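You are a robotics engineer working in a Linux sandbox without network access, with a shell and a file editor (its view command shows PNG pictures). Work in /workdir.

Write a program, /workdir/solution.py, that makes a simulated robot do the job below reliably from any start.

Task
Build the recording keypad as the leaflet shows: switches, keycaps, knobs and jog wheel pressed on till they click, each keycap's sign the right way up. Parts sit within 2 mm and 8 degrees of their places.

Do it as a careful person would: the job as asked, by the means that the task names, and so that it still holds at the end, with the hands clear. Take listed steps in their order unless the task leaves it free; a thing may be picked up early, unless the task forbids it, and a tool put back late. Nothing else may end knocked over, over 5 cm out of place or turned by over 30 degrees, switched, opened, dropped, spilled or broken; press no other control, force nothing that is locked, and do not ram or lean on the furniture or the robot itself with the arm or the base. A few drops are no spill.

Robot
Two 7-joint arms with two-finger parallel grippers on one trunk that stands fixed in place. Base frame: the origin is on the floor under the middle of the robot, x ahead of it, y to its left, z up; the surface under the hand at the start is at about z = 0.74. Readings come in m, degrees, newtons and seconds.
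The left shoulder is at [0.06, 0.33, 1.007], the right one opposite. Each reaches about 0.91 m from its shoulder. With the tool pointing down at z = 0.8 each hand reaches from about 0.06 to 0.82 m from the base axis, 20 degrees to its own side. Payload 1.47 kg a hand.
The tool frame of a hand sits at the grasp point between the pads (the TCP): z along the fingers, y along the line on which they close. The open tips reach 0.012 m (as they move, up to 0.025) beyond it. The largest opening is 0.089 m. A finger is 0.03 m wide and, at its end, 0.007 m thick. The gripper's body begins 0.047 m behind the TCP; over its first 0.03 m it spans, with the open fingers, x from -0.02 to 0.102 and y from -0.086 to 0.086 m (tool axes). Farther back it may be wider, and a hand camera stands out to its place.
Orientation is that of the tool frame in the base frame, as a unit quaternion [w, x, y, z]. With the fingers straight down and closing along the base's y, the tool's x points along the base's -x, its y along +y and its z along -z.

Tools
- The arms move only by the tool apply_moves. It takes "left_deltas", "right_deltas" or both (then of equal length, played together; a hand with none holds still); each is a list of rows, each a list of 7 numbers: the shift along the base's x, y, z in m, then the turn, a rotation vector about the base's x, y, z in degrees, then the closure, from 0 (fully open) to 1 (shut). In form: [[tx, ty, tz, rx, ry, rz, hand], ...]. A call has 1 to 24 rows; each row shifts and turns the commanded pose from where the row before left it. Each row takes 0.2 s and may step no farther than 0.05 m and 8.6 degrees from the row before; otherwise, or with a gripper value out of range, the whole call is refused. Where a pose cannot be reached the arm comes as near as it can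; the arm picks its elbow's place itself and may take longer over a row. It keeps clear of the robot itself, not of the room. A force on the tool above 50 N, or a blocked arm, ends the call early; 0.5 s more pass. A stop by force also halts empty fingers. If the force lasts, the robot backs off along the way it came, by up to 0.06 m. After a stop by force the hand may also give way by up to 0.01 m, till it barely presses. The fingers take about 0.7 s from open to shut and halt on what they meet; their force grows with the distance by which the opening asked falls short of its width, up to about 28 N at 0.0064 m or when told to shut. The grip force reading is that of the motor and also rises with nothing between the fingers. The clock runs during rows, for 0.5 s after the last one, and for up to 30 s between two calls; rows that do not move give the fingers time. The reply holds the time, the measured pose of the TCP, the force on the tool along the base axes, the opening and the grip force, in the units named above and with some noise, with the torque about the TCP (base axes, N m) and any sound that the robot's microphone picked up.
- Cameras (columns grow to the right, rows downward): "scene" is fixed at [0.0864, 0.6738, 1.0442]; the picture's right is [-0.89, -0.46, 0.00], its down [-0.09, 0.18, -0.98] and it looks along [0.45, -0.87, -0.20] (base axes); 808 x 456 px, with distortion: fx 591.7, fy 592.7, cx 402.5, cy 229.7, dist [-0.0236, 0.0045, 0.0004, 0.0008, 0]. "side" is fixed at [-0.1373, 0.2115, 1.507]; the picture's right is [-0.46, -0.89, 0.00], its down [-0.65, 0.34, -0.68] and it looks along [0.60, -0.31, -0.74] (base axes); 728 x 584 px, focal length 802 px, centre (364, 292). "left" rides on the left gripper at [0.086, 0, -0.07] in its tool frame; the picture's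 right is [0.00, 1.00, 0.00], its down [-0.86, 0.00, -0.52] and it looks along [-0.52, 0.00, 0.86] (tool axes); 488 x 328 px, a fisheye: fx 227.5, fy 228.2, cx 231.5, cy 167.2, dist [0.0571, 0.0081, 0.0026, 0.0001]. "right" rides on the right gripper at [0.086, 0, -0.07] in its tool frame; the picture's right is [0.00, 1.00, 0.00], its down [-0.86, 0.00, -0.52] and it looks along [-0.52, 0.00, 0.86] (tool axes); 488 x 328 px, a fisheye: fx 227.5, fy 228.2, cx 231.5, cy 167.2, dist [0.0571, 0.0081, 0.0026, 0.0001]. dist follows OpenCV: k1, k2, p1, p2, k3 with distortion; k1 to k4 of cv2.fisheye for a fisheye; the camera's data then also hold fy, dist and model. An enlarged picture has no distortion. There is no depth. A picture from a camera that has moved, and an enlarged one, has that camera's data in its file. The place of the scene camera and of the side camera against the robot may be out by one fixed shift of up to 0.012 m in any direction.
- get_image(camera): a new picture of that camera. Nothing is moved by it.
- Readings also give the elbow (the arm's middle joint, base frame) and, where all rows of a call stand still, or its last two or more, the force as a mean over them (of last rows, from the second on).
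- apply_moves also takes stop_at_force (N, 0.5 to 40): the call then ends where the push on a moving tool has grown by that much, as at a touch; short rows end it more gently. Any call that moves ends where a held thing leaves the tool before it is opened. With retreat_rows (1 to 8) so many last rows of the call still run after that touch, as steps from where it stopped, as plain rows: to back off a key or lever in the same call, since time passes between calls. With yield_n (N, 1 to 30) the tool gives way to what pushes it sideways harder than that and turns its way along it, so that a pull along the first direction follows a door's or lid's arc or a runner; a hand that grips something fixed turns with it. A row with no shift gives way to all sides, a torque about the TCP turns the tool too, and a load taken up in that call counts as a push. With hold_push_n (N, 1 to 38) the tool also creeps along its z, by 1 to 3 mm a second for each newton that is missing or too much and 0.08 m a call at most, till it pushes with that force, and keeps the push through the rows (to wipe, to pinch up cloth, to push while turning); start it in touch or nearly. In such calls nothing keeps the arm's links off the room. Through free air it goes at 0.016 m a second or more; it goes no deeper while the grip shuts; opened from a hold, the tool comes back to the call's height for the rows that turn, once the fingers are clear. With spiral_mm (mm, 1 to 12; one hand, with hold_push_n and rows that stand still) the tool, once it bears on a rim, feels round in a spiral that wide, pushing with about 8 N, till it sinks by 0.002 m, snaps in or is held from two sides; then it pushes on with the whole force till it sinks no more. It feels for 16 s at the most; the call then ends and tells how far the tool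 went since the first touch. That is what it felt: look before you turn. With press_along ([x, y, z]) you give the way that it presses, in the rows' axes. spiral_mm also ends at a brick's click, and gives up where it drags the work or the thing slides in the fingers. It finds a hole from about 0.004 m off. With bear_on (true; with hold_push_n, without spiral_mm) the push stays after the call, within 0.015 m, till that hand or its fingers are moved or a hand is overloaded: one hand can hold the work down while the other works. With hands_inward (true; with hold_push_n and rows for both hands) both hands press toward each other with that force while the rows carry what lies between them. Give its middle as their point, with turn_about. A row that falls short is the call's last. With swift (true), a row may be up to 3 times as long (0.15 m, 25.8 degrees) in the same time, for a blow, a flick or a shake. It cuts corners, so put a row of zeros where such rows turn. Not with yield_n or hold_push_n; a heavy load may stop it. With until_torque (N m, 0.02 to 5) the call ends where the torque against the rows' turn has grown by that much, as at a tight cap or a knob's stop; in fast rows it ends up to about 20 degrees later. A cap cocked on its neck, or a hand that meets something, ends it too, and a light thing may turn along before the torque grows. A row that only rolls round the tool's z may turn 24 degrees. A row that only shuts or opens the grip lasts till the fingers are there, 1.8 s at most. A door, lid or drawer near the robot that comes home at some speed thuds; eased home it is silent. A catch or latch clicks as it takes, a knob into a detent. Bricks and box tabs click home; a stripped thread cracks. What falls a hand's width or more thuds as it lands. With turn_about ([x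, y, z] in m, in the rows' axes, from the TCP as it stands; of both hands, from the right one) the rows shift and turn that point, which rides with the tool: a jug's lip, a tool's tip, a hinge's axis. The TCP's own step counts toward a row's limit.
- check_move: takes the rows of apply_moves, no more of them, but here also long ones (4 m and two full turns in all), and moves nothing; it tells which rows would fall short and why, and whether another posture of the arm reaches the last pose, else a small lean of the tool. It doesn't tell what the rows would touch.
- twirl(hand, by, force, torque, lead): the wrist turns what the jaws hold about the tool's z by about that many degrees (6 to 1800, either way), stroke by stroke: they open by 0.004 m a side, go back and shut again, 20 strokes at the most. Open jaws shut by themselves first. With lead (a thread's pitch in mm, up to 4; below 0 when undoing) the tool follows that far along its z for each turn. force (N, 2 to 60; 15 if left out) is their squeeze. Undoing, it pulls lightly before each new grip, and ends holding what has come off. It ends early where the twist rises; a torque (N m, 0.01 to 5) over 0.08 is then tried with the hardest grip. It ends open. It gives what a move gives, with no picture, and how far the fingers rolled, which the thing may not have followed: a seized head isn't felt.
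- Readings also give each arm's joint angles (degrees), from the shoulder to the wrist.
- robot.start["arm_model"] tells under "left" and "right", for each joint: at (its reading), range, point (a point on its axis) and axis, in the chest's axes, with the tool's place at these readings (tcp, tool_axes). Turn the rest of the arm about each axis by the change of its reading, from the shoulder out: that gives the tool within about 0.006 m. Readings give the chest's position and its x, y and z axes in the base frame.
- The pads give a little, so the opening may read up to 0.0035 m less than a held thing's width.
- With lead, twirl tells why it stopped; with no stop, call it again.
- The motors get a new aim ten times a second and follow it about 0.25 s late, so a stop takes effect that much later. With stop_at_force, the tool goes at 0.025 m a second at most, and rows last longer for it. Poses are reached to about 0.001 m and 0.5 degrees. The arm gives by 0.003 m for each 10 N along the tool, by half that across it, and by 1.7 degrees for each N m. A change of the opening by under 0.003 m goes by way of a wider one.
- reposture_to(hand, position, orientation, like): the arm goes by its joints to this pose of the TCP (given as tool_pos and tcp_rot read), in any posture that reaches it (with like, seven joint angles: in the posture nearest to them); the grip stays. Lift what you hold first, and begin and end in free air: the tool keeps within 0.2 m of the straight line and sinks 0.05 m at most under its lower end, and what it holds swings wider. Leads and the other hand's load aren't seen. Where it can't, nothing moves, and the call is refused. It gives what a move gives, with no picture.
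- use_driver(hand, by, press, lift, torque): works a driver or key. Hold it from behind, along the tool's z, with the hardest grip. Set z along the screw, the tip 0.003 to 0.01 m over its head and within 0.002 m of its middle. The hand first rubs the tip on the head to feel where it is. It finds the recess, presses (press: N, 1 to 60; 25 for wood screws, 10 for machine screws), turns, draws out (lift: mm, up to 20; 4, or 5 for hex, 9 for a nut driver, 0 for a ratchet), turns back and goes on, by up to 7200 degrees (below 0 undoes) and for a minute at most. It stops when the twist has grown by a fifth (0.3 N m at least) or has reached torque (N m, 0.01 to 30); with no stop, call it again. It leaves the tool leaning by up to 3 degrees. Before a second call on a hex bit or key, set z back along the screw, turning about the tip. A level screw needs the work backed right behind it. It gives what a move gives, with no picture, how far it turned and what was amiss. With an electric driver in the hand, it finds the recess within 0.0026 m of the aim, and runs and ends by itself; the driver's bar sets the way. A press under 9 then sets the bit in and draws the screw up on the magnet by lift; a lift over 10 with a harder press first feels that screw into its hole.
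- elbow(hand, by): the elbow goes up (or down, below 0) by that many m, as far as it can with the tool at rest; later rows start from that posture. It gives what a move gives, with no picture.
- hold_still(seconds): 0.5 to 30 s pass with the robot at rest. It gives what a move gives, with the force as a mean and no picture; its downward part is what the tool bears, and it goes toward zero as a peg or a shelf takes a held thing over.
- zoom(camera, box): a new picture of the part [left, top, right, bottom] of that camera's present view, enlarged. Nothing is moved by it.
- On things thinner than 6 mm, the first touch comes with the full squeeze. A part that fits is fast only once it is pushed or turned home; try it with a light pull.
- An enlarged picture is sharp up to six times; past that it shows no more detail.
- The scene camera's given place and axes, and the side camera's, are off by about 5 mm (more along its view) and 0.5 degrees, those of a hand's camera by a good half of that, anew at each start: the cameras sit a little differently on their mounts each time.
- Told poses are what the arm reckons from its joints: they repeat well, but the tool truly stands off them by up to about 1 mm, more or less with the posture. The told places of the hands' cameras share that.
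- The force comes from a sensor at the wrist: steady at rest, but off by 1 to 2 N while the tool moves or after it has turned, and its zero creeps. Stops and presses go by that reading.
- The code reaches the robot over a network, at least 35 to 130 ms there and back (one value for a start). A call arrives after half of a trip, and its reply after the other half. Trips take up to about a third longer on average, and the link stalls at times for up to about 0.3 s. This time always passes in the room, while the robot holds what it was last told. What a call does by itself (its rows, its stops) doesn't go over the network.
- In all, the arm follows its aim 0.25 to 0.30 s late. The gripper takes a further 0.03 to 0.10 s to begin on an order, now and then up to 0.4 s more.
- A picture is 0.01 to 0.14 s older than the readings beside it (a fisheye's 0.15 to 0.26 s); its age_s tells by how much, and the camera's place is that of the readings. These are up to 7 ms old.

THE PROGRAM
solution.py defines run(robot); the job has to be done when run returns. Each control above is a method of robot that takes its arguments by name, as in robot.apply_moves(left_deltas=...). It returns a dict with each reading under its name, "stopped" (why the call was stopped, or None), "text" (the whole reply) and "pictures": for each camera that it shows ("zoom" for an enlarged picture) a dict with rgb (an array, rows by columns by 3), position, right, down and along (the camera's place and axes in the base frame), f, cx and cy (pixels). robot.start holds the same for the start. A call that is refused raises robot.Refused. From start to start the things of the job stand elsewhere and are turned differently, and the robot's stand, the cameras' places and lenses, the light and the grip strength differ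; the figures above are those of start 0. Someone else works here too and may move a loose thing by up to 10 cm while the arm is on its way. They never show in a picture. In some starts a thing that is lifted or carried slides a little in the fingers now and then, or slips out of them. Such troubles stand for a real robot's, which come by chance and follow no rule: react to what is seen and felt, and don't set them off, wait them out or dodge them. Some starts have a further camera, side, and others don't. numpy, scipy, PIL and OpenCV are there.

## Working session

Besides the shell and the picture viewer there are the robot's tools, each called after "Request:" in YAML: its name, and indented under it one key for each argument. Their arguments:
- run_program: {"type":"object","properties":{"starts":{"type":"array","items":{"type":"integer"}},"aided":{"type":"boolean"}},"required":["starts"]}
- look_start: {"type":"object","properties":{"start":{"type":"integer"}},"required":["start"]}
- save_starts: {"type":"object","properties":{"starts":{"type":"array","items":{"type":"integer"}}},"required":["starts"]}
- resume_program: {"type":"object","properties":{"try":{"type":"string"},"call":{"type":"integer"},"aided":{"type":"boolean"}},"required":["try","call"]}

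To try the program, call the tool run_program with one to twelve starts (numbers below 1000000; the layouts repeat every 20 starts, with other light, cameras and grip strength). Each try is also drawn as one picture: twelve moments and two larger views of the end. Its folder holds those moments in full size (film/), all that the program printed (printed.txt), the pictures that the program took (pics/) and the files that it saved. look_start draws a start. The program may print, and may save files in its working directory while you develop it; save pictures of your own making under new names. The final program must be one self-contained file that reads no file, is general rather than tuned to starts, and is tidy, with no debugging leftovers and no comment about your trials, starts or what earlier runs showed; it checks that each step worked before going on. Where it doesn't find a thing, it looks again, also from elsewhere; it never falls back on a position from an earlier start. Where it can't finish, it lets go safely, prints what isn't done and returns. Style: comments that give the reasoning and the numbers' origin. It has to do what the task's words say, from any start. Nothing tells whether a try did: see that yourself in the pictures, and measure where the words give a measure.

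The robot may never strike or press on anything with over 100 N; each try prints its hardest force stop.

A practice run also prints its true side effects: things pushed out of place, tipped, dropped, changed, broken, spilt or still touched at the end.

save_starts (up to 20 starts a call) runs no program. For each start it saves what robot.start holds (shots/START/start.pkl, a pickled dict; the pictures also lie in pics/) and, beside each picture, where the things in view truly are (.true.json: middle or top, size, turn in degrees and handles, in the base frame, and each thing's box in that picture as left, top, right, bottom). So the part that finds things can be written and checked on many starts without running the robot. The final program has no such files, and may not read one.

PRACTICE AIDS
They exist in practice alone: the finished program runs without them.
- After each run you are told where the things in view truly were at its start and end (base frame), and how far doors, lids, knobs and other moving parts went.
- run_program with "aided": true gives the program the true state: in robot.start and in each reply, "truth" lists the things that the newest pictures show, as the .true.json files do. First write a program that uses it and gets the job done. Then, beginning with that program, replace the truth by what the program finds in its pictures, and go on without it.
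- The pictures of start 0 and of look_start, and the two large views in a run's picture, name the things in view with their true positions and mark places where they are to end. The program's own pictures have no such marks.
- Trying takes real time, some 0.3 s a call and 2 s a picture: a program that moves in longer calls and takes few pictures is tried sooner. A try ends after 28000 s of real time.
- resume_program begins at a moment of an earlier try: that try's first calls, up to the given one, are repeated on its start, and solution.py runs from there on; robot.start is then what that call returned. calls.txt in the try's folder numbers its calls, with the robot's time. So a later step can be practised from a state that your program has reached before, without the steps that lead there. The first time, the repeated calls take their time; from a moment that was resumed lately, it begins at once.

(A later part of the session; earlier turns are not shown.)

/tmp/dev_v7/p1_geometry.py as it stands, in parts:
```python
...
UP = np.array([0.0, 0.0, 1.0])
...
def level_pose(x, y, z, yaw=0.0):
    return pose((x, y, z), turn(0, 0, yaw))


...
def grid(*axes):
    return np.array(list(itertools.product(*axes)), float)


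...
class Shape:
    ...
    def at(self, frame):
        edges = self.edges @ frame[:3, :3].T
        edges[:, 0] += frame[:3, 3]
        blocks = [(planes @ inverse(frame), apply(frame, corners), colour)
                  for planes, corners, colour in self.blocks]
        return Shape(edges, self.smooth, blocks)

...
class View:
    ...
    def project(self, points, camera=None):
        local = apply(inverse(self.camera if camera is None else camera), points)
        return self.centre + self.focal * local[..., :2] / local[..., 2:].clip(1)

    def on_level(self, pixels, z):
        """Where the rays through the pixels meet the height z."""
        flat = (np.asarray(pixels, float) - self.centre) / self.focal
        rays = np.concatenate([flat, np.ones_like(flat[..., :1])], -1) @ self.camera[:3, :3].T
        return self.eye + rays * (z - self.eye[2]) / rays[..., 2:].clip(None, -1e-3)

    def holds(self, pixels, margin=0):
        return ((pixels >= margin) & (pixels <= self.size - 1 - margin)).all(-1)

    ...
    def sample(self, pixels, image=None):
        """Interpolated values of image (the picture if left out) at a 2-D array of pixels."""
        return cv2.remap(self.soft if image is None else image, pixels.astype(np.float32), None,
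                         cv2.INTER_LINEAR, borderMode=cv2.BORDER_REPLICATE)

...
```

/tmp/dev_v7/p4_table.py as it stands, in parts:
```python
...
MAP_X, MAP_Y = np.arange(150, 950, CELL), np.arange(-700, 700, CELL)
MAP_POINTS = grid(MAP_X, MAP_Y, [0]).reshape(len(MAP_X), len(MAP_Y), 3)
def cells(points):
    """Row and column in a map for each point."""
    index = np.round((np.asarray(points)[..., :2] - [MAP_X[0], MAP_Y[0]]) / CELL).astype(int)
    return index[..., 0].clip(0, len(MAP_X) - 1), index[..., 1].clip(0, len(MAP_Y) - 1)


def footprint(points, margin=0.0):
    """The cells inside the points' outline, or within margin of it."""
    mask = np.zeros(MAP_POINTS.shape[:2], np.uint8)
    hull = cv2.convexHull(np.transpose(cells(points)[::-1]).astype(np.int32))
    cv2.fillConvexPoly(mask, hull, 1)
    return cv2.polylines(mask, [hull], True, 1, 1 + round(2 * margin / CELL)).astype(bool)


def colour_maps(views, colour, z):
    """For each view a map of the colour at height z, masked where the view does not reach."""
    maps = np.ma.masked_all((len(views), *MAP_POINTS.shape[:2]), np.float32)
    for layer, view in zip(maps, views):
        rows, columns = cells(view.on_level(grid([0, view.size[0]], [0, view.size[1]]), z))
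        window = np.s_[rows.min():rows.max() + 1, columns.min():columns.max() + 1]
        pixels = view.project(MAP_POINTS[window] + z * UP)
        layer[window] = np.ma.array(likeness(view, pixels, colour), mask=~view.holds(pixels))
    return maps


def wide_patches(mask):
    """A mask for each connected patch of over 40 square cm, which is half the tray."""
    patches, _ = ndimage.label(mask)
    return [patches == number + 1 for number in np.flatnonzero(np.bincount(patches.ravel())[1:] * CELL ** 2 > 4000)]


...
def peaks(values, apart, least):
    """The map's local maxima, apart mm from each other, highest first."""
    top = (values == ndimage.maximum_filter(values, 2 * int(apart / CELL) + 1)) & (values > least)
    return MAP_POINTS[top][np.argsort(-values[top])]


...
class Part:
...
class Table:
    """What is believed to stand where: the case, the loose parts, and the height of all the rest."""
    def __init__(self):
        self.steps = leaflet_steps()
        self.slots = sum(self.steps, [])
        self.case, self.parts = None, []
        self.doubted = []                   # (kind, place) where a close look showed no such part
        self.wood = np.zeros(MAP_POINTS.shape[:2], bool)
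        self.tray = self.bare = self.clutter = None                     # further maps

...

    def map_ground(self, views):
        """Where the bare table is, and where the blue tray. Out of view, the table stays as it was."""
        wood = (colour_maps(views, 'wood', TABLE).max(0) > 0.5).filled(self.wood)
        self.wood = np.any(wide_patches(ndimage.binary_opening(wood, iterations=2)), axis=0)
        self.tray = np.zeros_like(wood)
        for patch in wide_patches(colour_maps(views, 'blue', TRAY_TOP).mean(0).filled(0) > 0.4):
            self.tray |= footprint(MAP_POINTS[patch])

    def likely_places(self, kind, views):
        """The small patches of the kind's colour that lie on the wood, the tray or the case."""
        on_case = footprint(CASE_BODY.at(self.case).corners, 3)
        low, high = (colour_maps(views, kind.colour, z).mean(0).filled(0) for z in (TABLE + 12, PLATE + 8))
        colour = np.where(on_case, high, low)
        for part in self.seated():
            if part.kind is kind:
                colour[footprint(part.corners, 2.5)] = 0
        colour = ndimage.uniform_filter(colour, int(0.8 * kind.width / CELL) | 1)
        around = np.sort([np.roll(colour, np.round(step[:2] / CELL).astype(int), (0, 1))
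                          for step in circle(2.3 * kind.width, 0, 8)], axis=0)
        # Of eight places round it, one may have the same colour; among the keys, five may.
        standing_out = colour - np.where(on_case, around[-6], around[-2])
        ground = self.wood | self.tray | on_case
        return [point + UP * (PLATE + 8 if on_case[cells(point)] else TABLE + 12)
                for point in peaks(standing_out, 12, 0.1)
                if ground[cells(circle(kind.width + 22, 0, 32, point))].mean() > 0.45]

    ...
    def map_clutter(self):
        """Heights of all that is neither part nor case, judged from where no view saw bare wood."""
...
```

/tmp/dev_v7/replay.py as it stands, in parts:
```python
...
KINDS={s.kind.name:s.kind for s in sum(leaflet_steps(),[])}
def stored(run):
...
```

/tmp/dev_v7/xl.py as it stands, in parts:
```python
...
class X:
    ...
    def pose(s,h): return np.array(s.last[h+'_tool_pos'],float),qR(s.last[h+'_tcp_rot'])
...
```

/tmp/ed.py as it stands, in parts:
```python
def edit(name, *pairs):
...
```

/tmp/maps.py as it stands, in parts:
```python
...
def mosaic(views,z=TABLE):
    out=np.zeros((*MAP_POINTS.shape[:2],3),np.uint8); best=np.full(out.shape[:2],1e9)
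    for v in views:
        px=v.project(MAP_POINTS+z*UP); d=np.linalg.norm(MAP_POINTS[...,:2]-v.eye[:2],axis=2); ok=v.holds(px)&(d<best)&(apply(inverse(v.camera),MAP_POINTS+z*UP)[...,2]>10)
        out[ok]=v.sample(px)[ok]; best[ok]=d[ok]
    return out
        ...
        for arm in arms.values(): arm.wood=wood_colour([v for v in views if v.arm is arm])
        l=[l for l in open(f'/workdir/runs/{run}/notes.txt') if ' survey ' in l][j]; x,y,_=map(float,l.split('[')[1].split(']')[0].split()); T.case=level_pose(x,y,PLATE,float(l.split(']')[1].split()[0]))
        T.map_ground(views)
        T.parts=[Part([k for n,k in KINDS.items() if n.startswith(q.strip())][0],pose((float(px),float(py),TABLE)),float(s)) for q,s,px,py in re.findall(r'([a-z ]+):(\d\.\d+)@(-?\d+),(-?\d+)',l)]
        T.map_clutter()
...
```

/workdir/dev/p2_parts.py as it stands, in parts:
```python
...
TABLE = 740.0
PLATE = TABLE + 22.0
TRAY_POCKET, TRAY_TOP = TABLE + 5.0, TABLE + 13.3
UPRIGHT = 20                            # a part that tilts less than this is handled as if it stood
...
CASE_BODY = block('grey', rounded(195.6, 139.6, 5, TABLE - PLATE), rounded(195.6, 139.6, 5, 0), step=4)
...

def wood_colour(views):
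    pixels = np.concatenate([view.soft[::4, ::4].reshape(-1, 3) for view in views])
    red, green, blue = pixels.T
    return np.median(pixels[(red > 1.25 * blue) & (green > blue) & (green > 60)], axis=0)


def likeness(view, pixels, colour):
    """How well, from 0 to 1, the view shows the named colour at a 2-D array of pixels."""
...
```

View /workdir/view/v1.png

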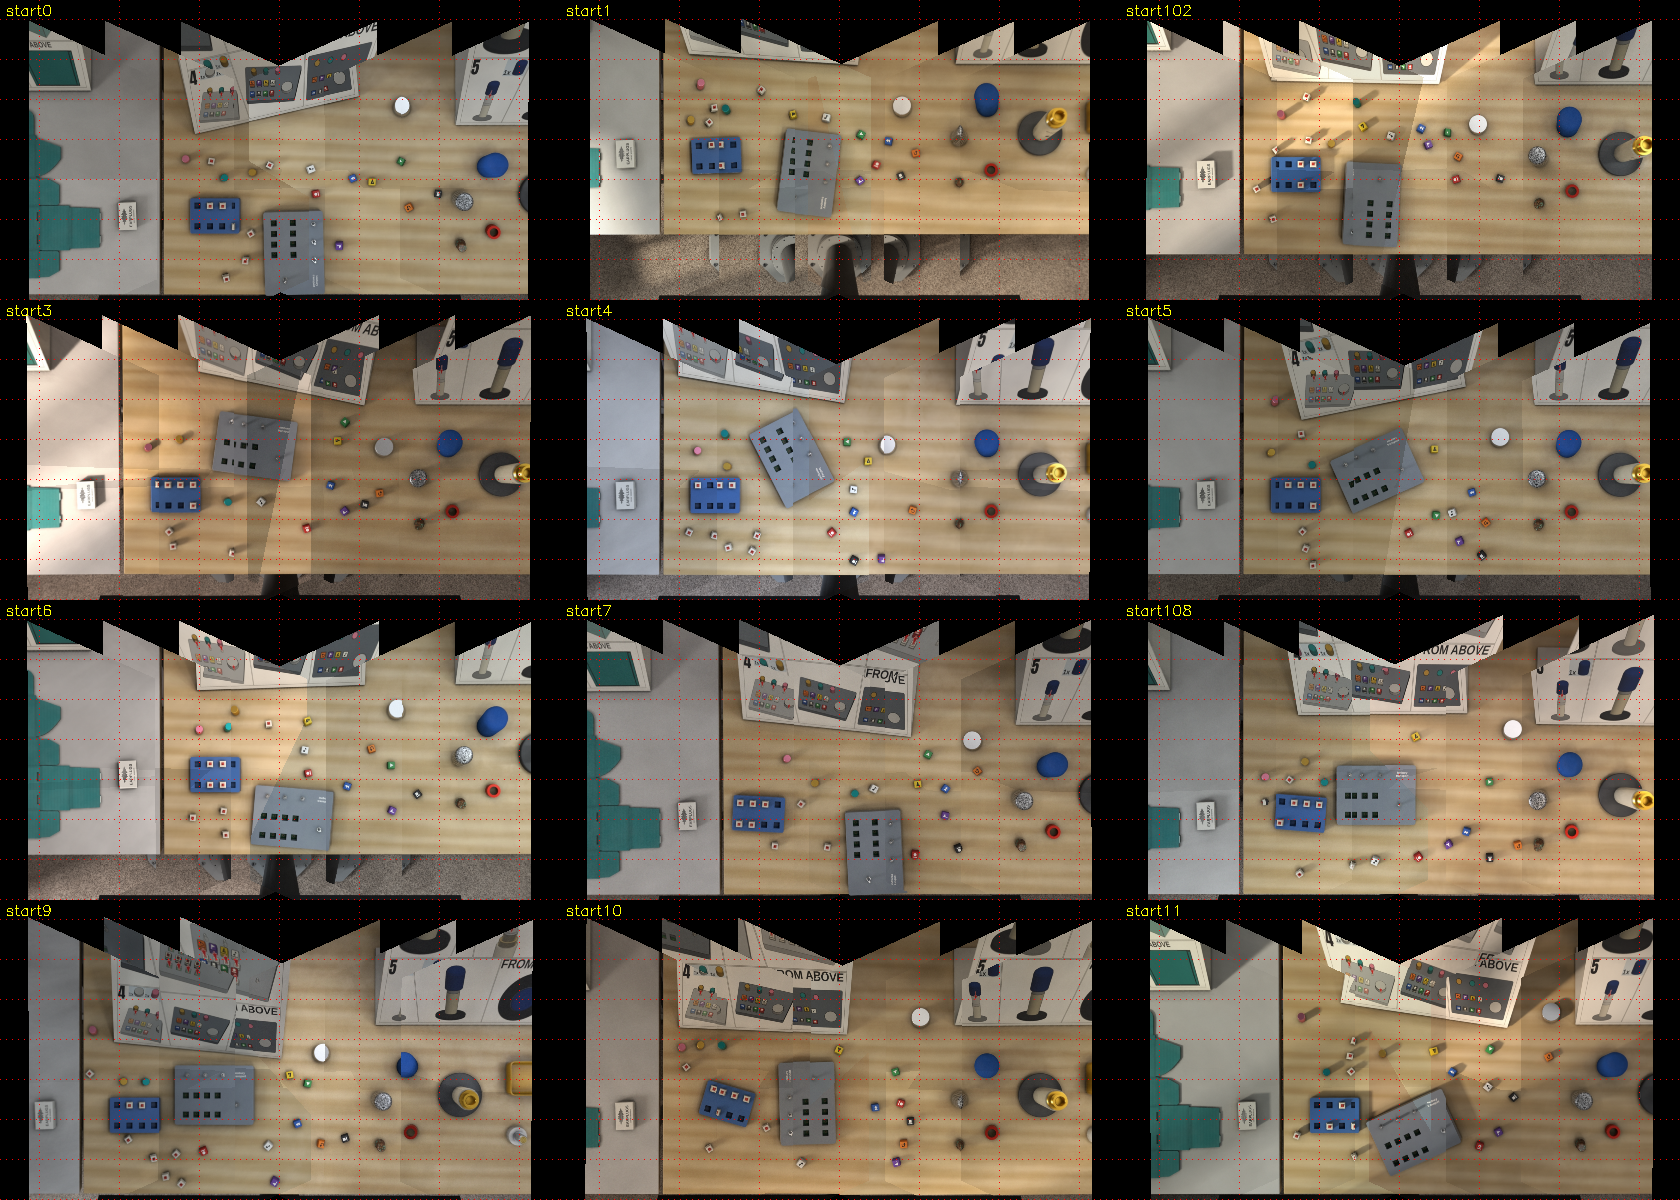

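View /workdir/view/v.png

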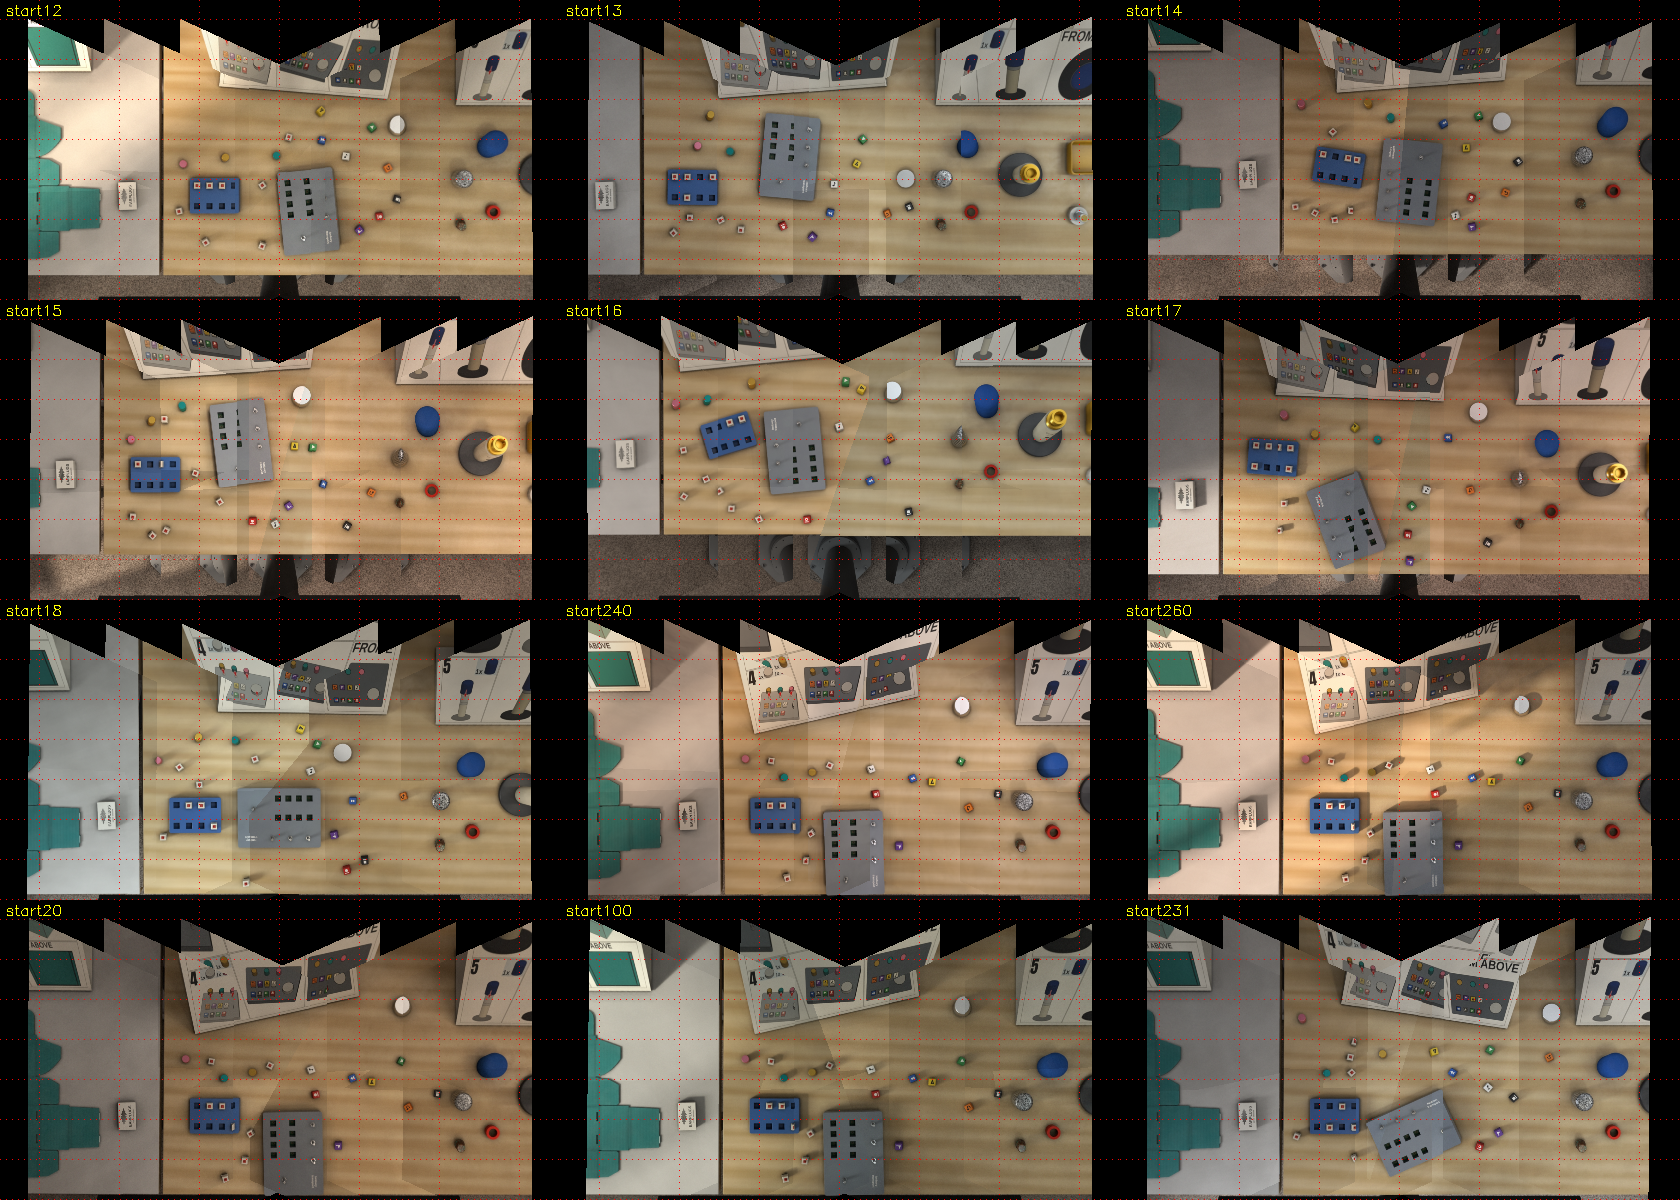

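```bash
cd /workdir; cp -r dev /tmp/dev_v8; cat > /tmp/ref.py <<'EOF'
import sys,glob,os; sys.path.insert(0,'/workdir/dev')
from replay import *
def wood2(views):
    pts=grid(np.arange(370,600,4),np.arange(-600,280,4),[TABLE])[None]
    px=[v.sample(v.project(pts))[v.holds(v.project(pts))] for v in views]
    px=np.concatenate(px); r,g,b=px.T
    return np.median(px[(r>1.25*b)&(g>b)&(g>60)],axis=0)
def t(c): l=np.log(c+8); return np.array([l[0]-l[1],l[2]-l[1],l[1]])
for f in sorted(glob.glob('/workdir/data/0*.pkl')):
    run=os.path.basename(f)[:-4]
    for i,views in enumerate(stored(run)[:3]):
        out=[]
        for a in dict.fromkeys(v.arm for v in views):
            own=[v for v in views if v.arm is a]
            out.append(t(a.wood)-t(wood2(own)))
        if np.abs(np.array(out)[:,:2]).max()>0.025: print(run,i,out[0].round(2),out[1].round(2))
EOF
timeout 550 python3 /tmp/ref.py
```

```text
012_start1 0 [-0.    0.03 -0.11] [ 0.01  0.01 -0.04]
012_start1 1 [ 0.    0.   -0.09] [ 0.    0.03 -0.09]
012_start1 2 [-0.01  0.03 -0.11] [ 0.    0.01 -0.01]
013_start14 0 [ 0.    0.01 -0.04] [-0.01  0.06 -0.07]
013_start14 1 [ 0.    0.01 -0.04] [-0.    0.05 -0.1 ]
013_start14 2 [ 0.01  0.01 -0.02] [-0.01  0.04 -0.09]
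015_start14 0 [ 0.    0.01 -0.04] [-0.01  0.05 -0.07]
015_start36 0 [ 0.    0.01 -0.07] [ 0.01  0.03 -0.07]
015_start36 1 [ 0.01 -0.   -0.07] [-0.01  0.05 -0.09]
016_start43 1 [-0.    0.03 -0.05] [ 0.    0.03 -0.2 ]
016_start47 0 [ 0.    0.   -0.02] [-0.03  0.03 -0.1 ]
016_start47 1 [ 0.    0.   -0.01] [-0.04  0.05 -0.22]
016_start47 2 [-0.    0.   -0.03] [-0.04  0.05 -0.09]
016_start49 2 [ 0.01 -0.01 -0.  ] [-0.01  0.03  0.07]
022_start229 1 [-0.    0.01 -0.01] [-0.   -0.04  0.12]
022_start240 0 [ 0.   -0.   -0.04] [-0.03  0.05  0.07]
022_start240 1 [ 0.   -0.01 -0.03] [-0.03  0.06  0.05]
022_start260 0 [ 0.01 -0.01 -0.03] [-0.07  0.11  0.09]
022_start260 1 [ 0.   -0.01 -0.02] [-0.04  0.12  0.03]
022_start260 2 [-0.01  0.02 -0.08] [-0.03  0.03  0.05]
```

```bash
cd /workdir; cat > /tmp/feet.py <<'EOF'
import sys,glob,os,time; sys.path.insert(0,'/workdir/dev'); sys.path.insert(0,'/tmp')
from maps import *
def step_map(views):
    out=np.ma.masked_all((len(views),*MAP_POINTS.shape[:2]),np.float32)
    for layer,view in zip(out,views):
        front,behind=(view.project(MAP_POINTS+[dx,0,TABLE]) for dx in (-6,6))
        ok=view.holds(front)&view.holds(behind)
        a,b=(np.log(view.sample(p)+8) for p in (front,behind))
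        d=b-a
        layer[ok]=(d[...,2]-d[...,0])[ok]
    return out
def feet(views,mask=None):
    s=step_map(views).clip(-0.1,0.25).mean(0).filled(0).astype(np.float32)
    s[MAP_X<500]=0
    if mask is not None: s[mask]=0
    sc=[]; yaws=np.arange(-24,24.1,1)
    for yaw in yaws:
        k=np.zeros((81,171),np.float32); t=np.linspace(-210,210,169)
        np.add.at(k,(np.round(40-t*np.sin(np.radians(yaw))/CELL).astype(int),np.round(85+t*np.cos(np.radians(yaw))/CELL).astype(int)),1/169)
        sc.append(cv2.filter2D(s,-1,k,borderType=cv2.BORDER_CONSTANT))
    sc=np.array(sc); res=[]
    for _ in range(3):
        i,r,c=np.unravel_index(sc.argmax(),sc.shape); res.append((round(float(sc[i,r,c]),3),MAP_X[r],MAP_Y[c],yaws[i]))
        if len(res)==1: alt=sc[:,:r-24,max(0,c-100):c+100].max()
        sc[:,:,max(0,c-160):c+160]=0
    return res,alt,s
if __name__=='__main__':
  for f in sorted(glob.glob('/workdir/data/0*.pkl'),key=lambda f:int(f.split('start')[1][:-4])%20):
    run=os.path.basename(f)[:-4]
    for i,views in enumerate(stored(run)[:3]):
        res,alt,s=feet(views)
        print(run[4:],i,' '.join('%.2f@%d,%d,%d'%r for r in res),'alt %.2f'%alt,flush=True)
EOF
timeout 570 python3 /tmp/feet.py > /tmp/feet.txt; cat /tmp/feet.txt
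```

```text
start100 0 0.25@657,7,13 0.13@642,-417,-3 0.09@730,407,-2 alt 0.10
start100 1 0.25@657,5,13 0.16@635,-477,-1 0.09@732,477,-2 alt 0.09
start100 2 0.25@657,5,13 0.11@642,-397,-4 0.07@752,412,9 alt 0.09
start0 0 0.24@660,7,13 0.13@642,-410,-3 0.09@730,407,-2 alt 0.11
start260 0 0.25@662,12,13 0.13@642,-417,-3 0.09@730,412,-2 alt 0.11
start260 1 0.16@727,32,-1 0.15@635,-512,0 0.09@732,480,-2 alt 0.11
start260 2 0.25@730,32,0 0.11@645,-375,-4 0.07@717,432,-7 alt 0.12
start240 0 0.24@662,15,13 0.13@642,-415,-3 0.09@730,415,-2 alt 0.10
start240 1 0.25@665,7,13 0.16@635,-507,0 0.09@747,472,7 alt 0.10
start20 0 0.24@657,5,13 0.13@640,-420,-3 0.08@730,405,-2 alt 0.10
start20 1 0.24@660,5,13 0.16@632,-515,-1 0.09@737,475,-3 alt 0.10
start1 0 0.24@797,167,-4 0.20@785,-415,0 0.03@540,567,-6 alt 0.11
start1 1 0.12@785,-472,0 0.11@520,352,-3 0.08@665,-55,-3 alt 0.09
start1 2 0.25@797,165,-4 0.18@785,-362,0 0.03@535,565,-5 alt 0.11
start41 0 0.24@800,165,-5 0.21@785,-425,0 0.04@535,565,-4 alt 0.12
start41 1 0.15@785,-480,0 0.12@522,345,-3 0.08@667,-57,-3 alt 0.09
start41 2 0.25@800,162,-4 0.19@785,-372,0 0.04@532,562,-4 alt 0.12
start101 0 0.23@795,165,-4 0.21@785,-417,0 0.03@537,565,-5 alt 0.12
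start102 0 0.25@740,110,-1 0.17@735,-420,0 0.03@832,525,-3 alt 0.11
start22 0 0.25@742,107,-1 0.18@732,-412,0 0.03@820,510,-9 alt 0.09
start103 0 0.25@725,-5,-12 0.19@685,-407,0 0.06@775,395,-2 alt 0.16
start103 1 0.21@685,-477,0 0.16@517,182,-4 0.06@785,582,-3 alt 0.09
start43 0 0.25@725,-2,-11 0.19@687,-405,0 0.06@777,417,-2 alt 0.15
start43 1 0.22@685,-477,0 0.15@515,182,-4 0.06@787,582,-4 alt 0.09
start43 2 0.25@725,-5,-12 0.17@687,-407,0 0.06@775,395,-2 alt 0.14
start3 0 0.25@725,-5,-12 0.19@685,-407,-1 0.07@775,402,-1 alt 0.16
start44 0 0.25@727,195,-10 0.21@685,-422,0 0.02@720,595,10 alt 0.07
start44 1 0.25@725,197,-10 0.24@682,-480,0 0.04@787,602,-4 alt 0.07
start44 2 0.25@727,195,-10 0.18@685,-372,-1 0.02@737,595,4 alt 0.08
start224 0 0.25@725,195,-9 0.20@685,-422,0 0.02@730,595,7 alt 0.06
start224 1 0.25@725,197,-9 0.23@685,-480,0 0.04@775,597,-10 alt 0.06
start104 0 0.25@725,195,-9 0.21@685,-417,0 0.02@727,595,7 alt 0.06
start4 0 0.25@722,195,-9 0.20@685,-415,0 0.02@717,595,10 alt 0.06
start225 0 0.24@687,40,11 0.17@682,-425,0 0.04@777,462,-2 alt 0.07
start225 1 0.24@687,42,11 0.20@682,-482,0 0.07@767,485,-8 alt 0.08
start105 0 0.25@690,40,11 0.18@685,-412,0 0.04@780,487,-2 alt 0.08
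start105 1 0.25@690,40,11 0.21@685,-470,0 0.07@767,487,-9 alt 0.09
start5 0 0.24@687,40,11 0.18@685,-415,0 0.04@780,487,-2 alt 0.08
start5 1 0.21@687,40,11 0.21@682,-475,0 0.07@765,480,-9 alt 0.08
start45 0 0.25@687,40,12 0.18@685,-412,0 0.04@777,460,-2 alt 0.08
start45 1 0.23@687,37,12 0.21@685,-475,0 0.07@765,487,-9 alt 0.09
start45 2 0.24@687,42,11 0.15@685,-365,-1 0.03@622,442,-3 alt 0.08
start226 0 0.25@730,-2,1 0.14@742,-422,-3 0.08@822,432,-9 alt 0.11
start226 1 0.17@735,-490,0 0.16@725,-2,2 0.04@680,410,19 alt 0.10
start106 0 0.25@727,-5,3 0.13@742,-417,-3 0.08@827,402,-4 alt 0.10
start6 0 0.24@732,-2,2 0.13@737,-417,-1 0.07@822,425,-8 alt 0.10
start107 0 0.24@625,32,-6 0.13@642,-417,-3 0.08@732,442,-3 alt 0.10
start107 1 0.25@627,30,-7 0.16@635,-487,0 0.09@732,475,-3 alt 0.10
start107 2 0.25@627,35,-7 0.11@645,-382,-4 0.05@720,440,-8 alt 0.09
start47 0 0.25@630,32,-7 0.12@642,-422,-4 0.09@727,432,0 alt 0.11
start47 1 0.25@630,30,-7 0.15@635,-507,-1 0.12@727,475,0 alt 0.11
start47 2 0.25@630,32,-6 0.10@642,-377,-4 0.07@720,437,-8 alt 0.11
start7 0 0.24@630,32,-6 0.14@642,-417,-3 0.08@732,442,-3 alt 0.10
start7 1 0.25@632,32,-6 0.16@635,-505,0 0.09@735,480,-3 alt 0.10
start227 0 0.24@625,32,-6 0.13@642,-415,-3 0.08@732,442,-3 alt 0.10
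start8 0 0.25@662,42,-1 0.17@632,-517,0 0.05@730,465,-2 alt 0.10
start8 1 0.25@662,42,-1 0.20@632,-517,0 0.08@730,482,-2 alt 0.10
start108 0 0.25@660,42,0 0.18@635,-520,-1 0.05@730,455,-2 alt 0.09
start108 1 0.25@662,40,-1 0.21@635,-525,0 0.08@730,480,-2 alt 0.08
start108 2 0.25@662,45,0 0.15@632,-520,-1 0.03@727,445,-1 alt 0.09
start28 0 0.25@662,45,-1 0.16@635,-425,-1 0.05@727,445,-2 alt 0.09
start228 0 0.25@660,42,-1 0.18@635,-517,0 0.06@727,442,-2 alt 0.09
start109 0 0.25@572,202,-6 0.23@635,-415,-1 0.02@577,602,-4 alt 0.06
start9 0 0.24@570,205,-6 0.19@632,-420,0 0.02@582,605,-5 alt 0.05
start49 0 0.25@575,205,-6 0.21@632,-420,0 0.04@537,605,-1 alt 0.06
start49 1 0.25@572,202,-5 0.23@632,-452,0 0.05@537,602,-1 alt 0.06
start49 2 0.25@572,205,-6 0.18@632,-370,0 0.04@535,605,0 alt 0.06
start229 0 0.25@570,205,-6 0.24@635,-422,0 0.03@577,605,-4 alt 0.05
start229 1 0.25@635,-455,0 0.25@570,202,-5 0.03@540,602,-2 alt 0.09
start10 0 0.25@620,192,-2 0.22@635,-420,0 0.02@622,592,3 alt 0.08
start10 0 0.25@620,192,-2 0.22@635,-402,-1 0.02@622,592,3 alt 0.08
start10 1 0.25@620,192,-2 0.24@635,-475,0 0.03@735,592,-5 alt 0.08
start10 2 0.25@622,192,-2 0.20@635,-370,0 0.02@615,592,5 alt 0.09
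start11 0 0.25@660,-62,-9 0.15@640,-485,-3 0.10@730,402,-2 alt 0.08
start251 0 0.25@657,-62,-8 0.14@640,-465,-3 0.09@732,405,-3 alt 0.08
start11 0 0.25@660,-62,-9 0.14@640,-482,-3 0.10@732,402,-3 alt 0.08
start231 0 0.25@657,-62,-8 0.14@640,-465,-3 0.09@730,400,-2 alt 0.08
start12 0 0.25@715,-60,-5 0.14@690,-462,-3 0.11@780,400,-3 alt 0.08
start12 1 0.19@715,-57,-4 0.16@690,-465,-2 0.09@775,475,0 alt 0.08
start12 2 0.25@715,-57,-4 0.11@687,-460,-4 0.09@777,370,-2 alt 0.08
start12 0 0.25@715,-60,-5 0.14@687,-462,-3 0.10@780,397,-3 alt 0.08
start12 1 0.19@715,-57,-4 0.16@685,-507,0 0.09@772,477,0 alt 0.08
start12 2 0.25@717,-60,-5 0.11@687,-462,-4 0.09@777,367,-2 alt 0.09
start13 0 0.24@717,90,5 0.20@682,-422,0 0.05@585,495,-1 alt 0.07
start13 1 0.22@682,-450,0 0.17@715,92,4 0.05@585,492,-1 alt 0.11
start13 0 0.24@717,90,5 0.20@682,-420,0 0.05@585,495,-1 alt 0.07
start13 1 0.22@682,-450,0 0.17@715,92,4 0.04@617,492,-2 alt 0.11
start13 2 0.24@717,90,4 0.17@682,-375,0 0.04@620,490,-3 alt 0.08
start14 0 0.25@730,-52,5 0.14@737,-455,-2 0.08@832,410,-3 alt 0.09
start14 0 0.25@730,-52,5 0.14@740,-455,-2 0.08@832,407,-3 alt 0.09
start14 1 0.16@735,-507,0 0.15@727,-50,4 0.04@592,397,-6 alt 0.08
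start14 2 0.25@730,-52,5 0.11@740,-455,-3 0.07@827,367,-2 alt 0.09
start15 0 0.24@765,132,4 0.21@735,-422,0 0.03@680,532,-5 alt 0.07
start15 1 0.24@735,-480,0 0.11@750,300,5 0.00@150,-700,-24 alt 0.09
start235 0 0.25@765,132,4 0.21@735,-422,0 0.03@680,532,-6 alt 0.08
start235 1 0.24@735,-487,0 0.12@752,245,5 0.01@550,682,2 alt 0.10
start115 0 0.24@762,135,4 0.17@732,-415,0 0.03@677,535,-4 alt 0.07
start115 1 0.19@735,-477,0 0.12@755,240,3 0.01@522,695,-7 alt 0.09
start115 2 0.23@762,135,4 0.15@732,-365,0 0.03@682,535,-6 alt 0.07
start36 0 0.21@785,-417,0 0.21@785,250,4 0.01@470,697,20 alt 0.10
start36 1 0.14@785,-480,0 0.10@517,275,-3 0.01@470,697,20 alt 0.09
start16 0 0.22@785,217,5 0.21@780,-420,0 0.01@665,617,6 alt 0.09
start16 1 0.16@780,-480,0 0.10@585,147,8 0.04@792,552,-7 alt 0.09
start16 2 0.25@787,190,6 0.18@780,-372,0 0.02@677,590,2 alt 0.10
start16 0 0.22@785,215,5 0.21@780,-422,0 0.01@685,615,0 alt 0.09
start17 0 0.25@702,100,-2 0.20@682,-445,0 0.07@537,500,-8 alt 0.11
start17 1 0.25@702,100,-3 0.23@685,-475,0 0.07@537,500,-8 alt 0.10
start237 0 0.25@702,100,-3 0.20@685,-442,0 0.07@542,500,-11 alt 0.10
start237 1 0.24@682,-477,0 0.23@702,102,-3 0.07@540,502,-8 alt 0.08
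start237 2 0.25@705,100,-2 0.17@682,-445,0 0.06@542,500,-11 alt 0.10
start117 0 0.25@705,97,-2 0.21@685,-440,0 0.07@542,497,-11 alt 0.10
start117 1 0.24@682,-482,0 0.24@700,100,-3 0.07@542,500,-11 alt 0.08
start18 0 0.25@662,-57,-1 0.15@635,-460,0 0.07@727,415,-1 alt 0.10
start18 0 0.25@662,-57,-1 0.15@635,-460,0 0.07@730,415,-2 alt 0.10
start18 1 0.25@662,-55,-1 0.18@635,-475,0 0.09@732,452,-3 alt 0.11
start18 2 0.25@665,-55,-2 0.12@635,-457,-1 0.05@727,367,-2 alt 0.10
```

```bash
cd /workdir; cat > /tmp/e1.py <<'EOF'
import sys; sys.path.insert(0,'/tmp')
from ed import edit
edit('p2_parts.py',
('''def wood_colour(views):
    pixels = np.concatenate([view.soft[::4, ::4].reshape(-1, 3) for view in views])
    red, green, blue = pixels.T
    return np.median(pixels[(red > 1.25 * blue) & (green > blue) & (green > 60)], axis=0)
''','''def wood_colour(views):
    """Taken from the middle of the table only: in warm light, the paper and the next table look much alike."""
    points = grid(np.arange(370, 600, 4), np.arange(-600, NEXT_TABLE, 4), [TABLE])[None]
    colours = np.concatenate([view.sample(view.project(points))[view.holds(view.project(points))] for view in views])
    red, green, blue = colours.T
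    return np.median(colours[(red > 1.25 * blue) & (green > blue) & (green > 60)], axis=0)
'''),
('''PLATE = TABLE + 22.0
''','''NEXT_TABLE = 280                        # a grey table stands to the left, nowhere nearer than this y
PLATE = TABLE + 22.0
'''))
edit('p4_table.py',
(('def colour_maps(views, colour, z):','def wide_patches(mask):'),
'''def view_maps(views, z, measure):
    """For each view a map of measure(view, pixels) at height z, masked where the view does not reach."""
    maps = np.ma.masked_all((len(views), *MAP_POINTS.shape[:2]), np.float32)
    for layer, view in zip(maps, views):
        rows, columns = cells(view.on_level(grid([0, view.size[0]], [0, view.size[1]]), z))
        window = np.s_[rows.min():rows.max() + 1, columns.min():columns.max() + 1]
        pixels = view.project(MAP_POINTS[window] + z * UP)
        layer[window] = np.ma.array(measure(view, pixels), mask=~view.holds(pixels))
    return maps


def colour_maps(views, colour, z):
    return view_maps(views, z, lambda view, pixels: likeness(view, pixels, colour))


def leaflet_feet(views, where):
    """The cells, among those given, on straight lines of 150 mm or more with something paler behind them.

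    Sunlit paper can have the colour of shaded wood. But it is always bluer than
    the wood right before it, by 0.25 or more in log blue/red.
    """
    blueness = view_maps(views, TABLE, lambda view, pixels: np.log(view.sample(pixels) + 8) @ [-1, 0, 1])
    step = (np.roll(blueness, -3, axis=1) - np.roll(blueness, 2, axis=1)).clip(0, 0.25).mean(0).filled(0) * where
    feet = np.zeros(step.shape, np.uint8)
    for slant in range(-12, 13):            # up to 22 degrees
        line = cv2.line(np.zeros((25, 61), np.uint8), (0, 12 - slant), (60, 12 + slant), 1)
        feet |= cv2.dilate(np.uint8(cv2.filter2D(step, -1, line / line.sum()) > 0.19), line)
    return (feet > 0) & (step > 0.15)


'''),
('''        self.wood = np.zeros(MAP_POINTS.shape[:2], bool)
''','''        self.wood = self.past_leaflets = np.zeros(MAP_POINTS.shape[:2], bool)
'''),
(('    def map_ground(self, views):','    def likely_places(self, kind, views):'),
'''    def map_ground(self, views):
        """Where the blue tray is, the leaflets and the bare table. Out of view, the last two stay as they were."""
        self.tray = np.zeros_like(self.wood)
        for patch in wide_patches(colour_maps(views, 'blue', TRAY_TOP).mean(0).filled(0) > 0.4):
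            self.tray |= footprint(MAP_POINTS[patch])
        wood = (colour_maps(views, 'wood', TABLE).max(0) > 0.5).filled(self.wood)
        # Case and tray have straight, pale edges too, which from aside show up to 25 mm off their feet.
        others = ndimage.maximum_filter(self.tray | footprint(CASE_BODY.at(self.case).corners), 21)
        feet = leaflet_feet(views, np.roll(wood, 6, axis=0) & ~others)
        behind = ndimage.binary_closing(np.logical_or.accumulate(feet), np.ones((1, 15)))
        self.past_leaflets = self.past_leaflets | behind
        patches = wide_patches(ndimage.binary_opening(wood & ~self.past_leaflets, iterations=2))
        self.wood = np.any([patch for patch in patches if patch[:, MAP_Y < NEXT_TABLE].any()], axis=0)

'''),
('''                for point in peaks(standing_out, 12, 0.1)
''','''                for point in peaks(standing_out * ~self.past_leaflets, 12, 0.1)
'''))
EOF
cat /tmp/ed.py; python3 /tmp/e1.py; grep -n "def wide_patches\|def likely_places" dev/p4_table.py
cat > /tmp/maps2.py <<'EOF'
"""maps2.py RUN[:i] ... from stored data"""
import sys,os; sys.path.insert(0,'/workdir/dev'); sys.path.insert(0,'/tmp')
from maps import *
import p2_parts
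def case_of(run,j):
    ls=[l for l in open(f'/workdir/runs/{run}/notes.txt') if ' survey ' in l]; l=ls[min(j,len(ls)-1)]
    x,y,_=map(float,l.split('[')[1].split(']')[0].split())
    parts=[Part([k for n,k in KINDS.items() if n.startswith(q.strip())][0],pose((float(px),float(py),TABLE)),float(s)) for q,s,px,py in re.findall(r'([a-z ]+):(\d\.\d+)@(-?\d+),(-?\d+)',l)]
    return level_pose(x,y,PLATE,float(l.split(']')[1].split()[0])),parts
def old_wood(views):
    pixels = np.concatenate([view.soft[::4, ::4].reshape(-1, 3) for view in views])
    red, green, blue = pixels.T
    return np.median(pixels[(red > 1.25 * blue) & (green > blue) & (green > 60)], axis=0)
def tables(run,old=False):
    T=Table()
    for j,views in enumerate(stored(run)):
        if old:
            for a in {v.arm for v in views}: a.wood=old_wood([v for v in views if v.arm is a])
        T.case,T.parts=case_of(run,j); T.map_ground(views); T.map_clutter()
        yield T,views
def pic(T,views,name):
    m=mosaic(views)[...,::-1].copy(); m[T.wood&~ndimage.binary_erosion(T.wood)]=(0,255,0)
    m[T.past_leaflets&~ndimage.binary_erosion(T.past_leaflets)]=(0,0,255)
    big=T.clutter>40; m[big]=(m[big]*0.6+np.array([255,0,0])*0.4).astype(np.uint8)
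    m=m[::-1,::-1].copy(); cv2.putText(m,name,(5,15),0,0.5,(0,255,255),1); return m[:300]
if __name__=='__main__':
    ims=[]
    for a in sys.argv[1:]:
        old=a.endswith('o'); r,_,i=a.rstrip('o').partition(':')
        for j,(T,views) in enumerate(tables(r,old)):
            if j==int(i or 0): ims.append(pic(T,views,a[4:])); break
    while len(ims)%3: ims.append(ims[0]*0)
    cv2.imwrite('/workdir/view/v.png',np.vstack([np.hstack(ims[i:i+3]) for i in range(0,len(ims),3)]))
EOF
time timeout 500 python3 /tmp/maps2.py 022_start260 022_start260:1 022_start260:2 022_start260o 022_start260:1o 022_start240 022_start237 012_start1 012_start1:1 013_start16 017_start102 012_start3
```

```text
def edit(name, *pairs):
    p='/workdir/dev/'+name; s=open(p).read()
    for a,b in pairs:
        if isinstance(a,tuple):
            i=s.index(a[0]); j=s.index(a[1],i) if a[1] else len(s); s=s[:i]+b+s[j:]
        else:
            assert s.count(a)==1,(name,a,s.count(a)); s=s.replace(a,b)
    open(p,'w').write(s)
57:def wide_patches(mask):
197:    def likely_places(self, kind, views):
numpy/ma/core.py:1071: RuntimeWarning: overflow encountered in subtract
  result = self.f(da, db, *args, **kwargs)

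real	0m13.949s
user	0m12.344s
sys	0m0.611s
```

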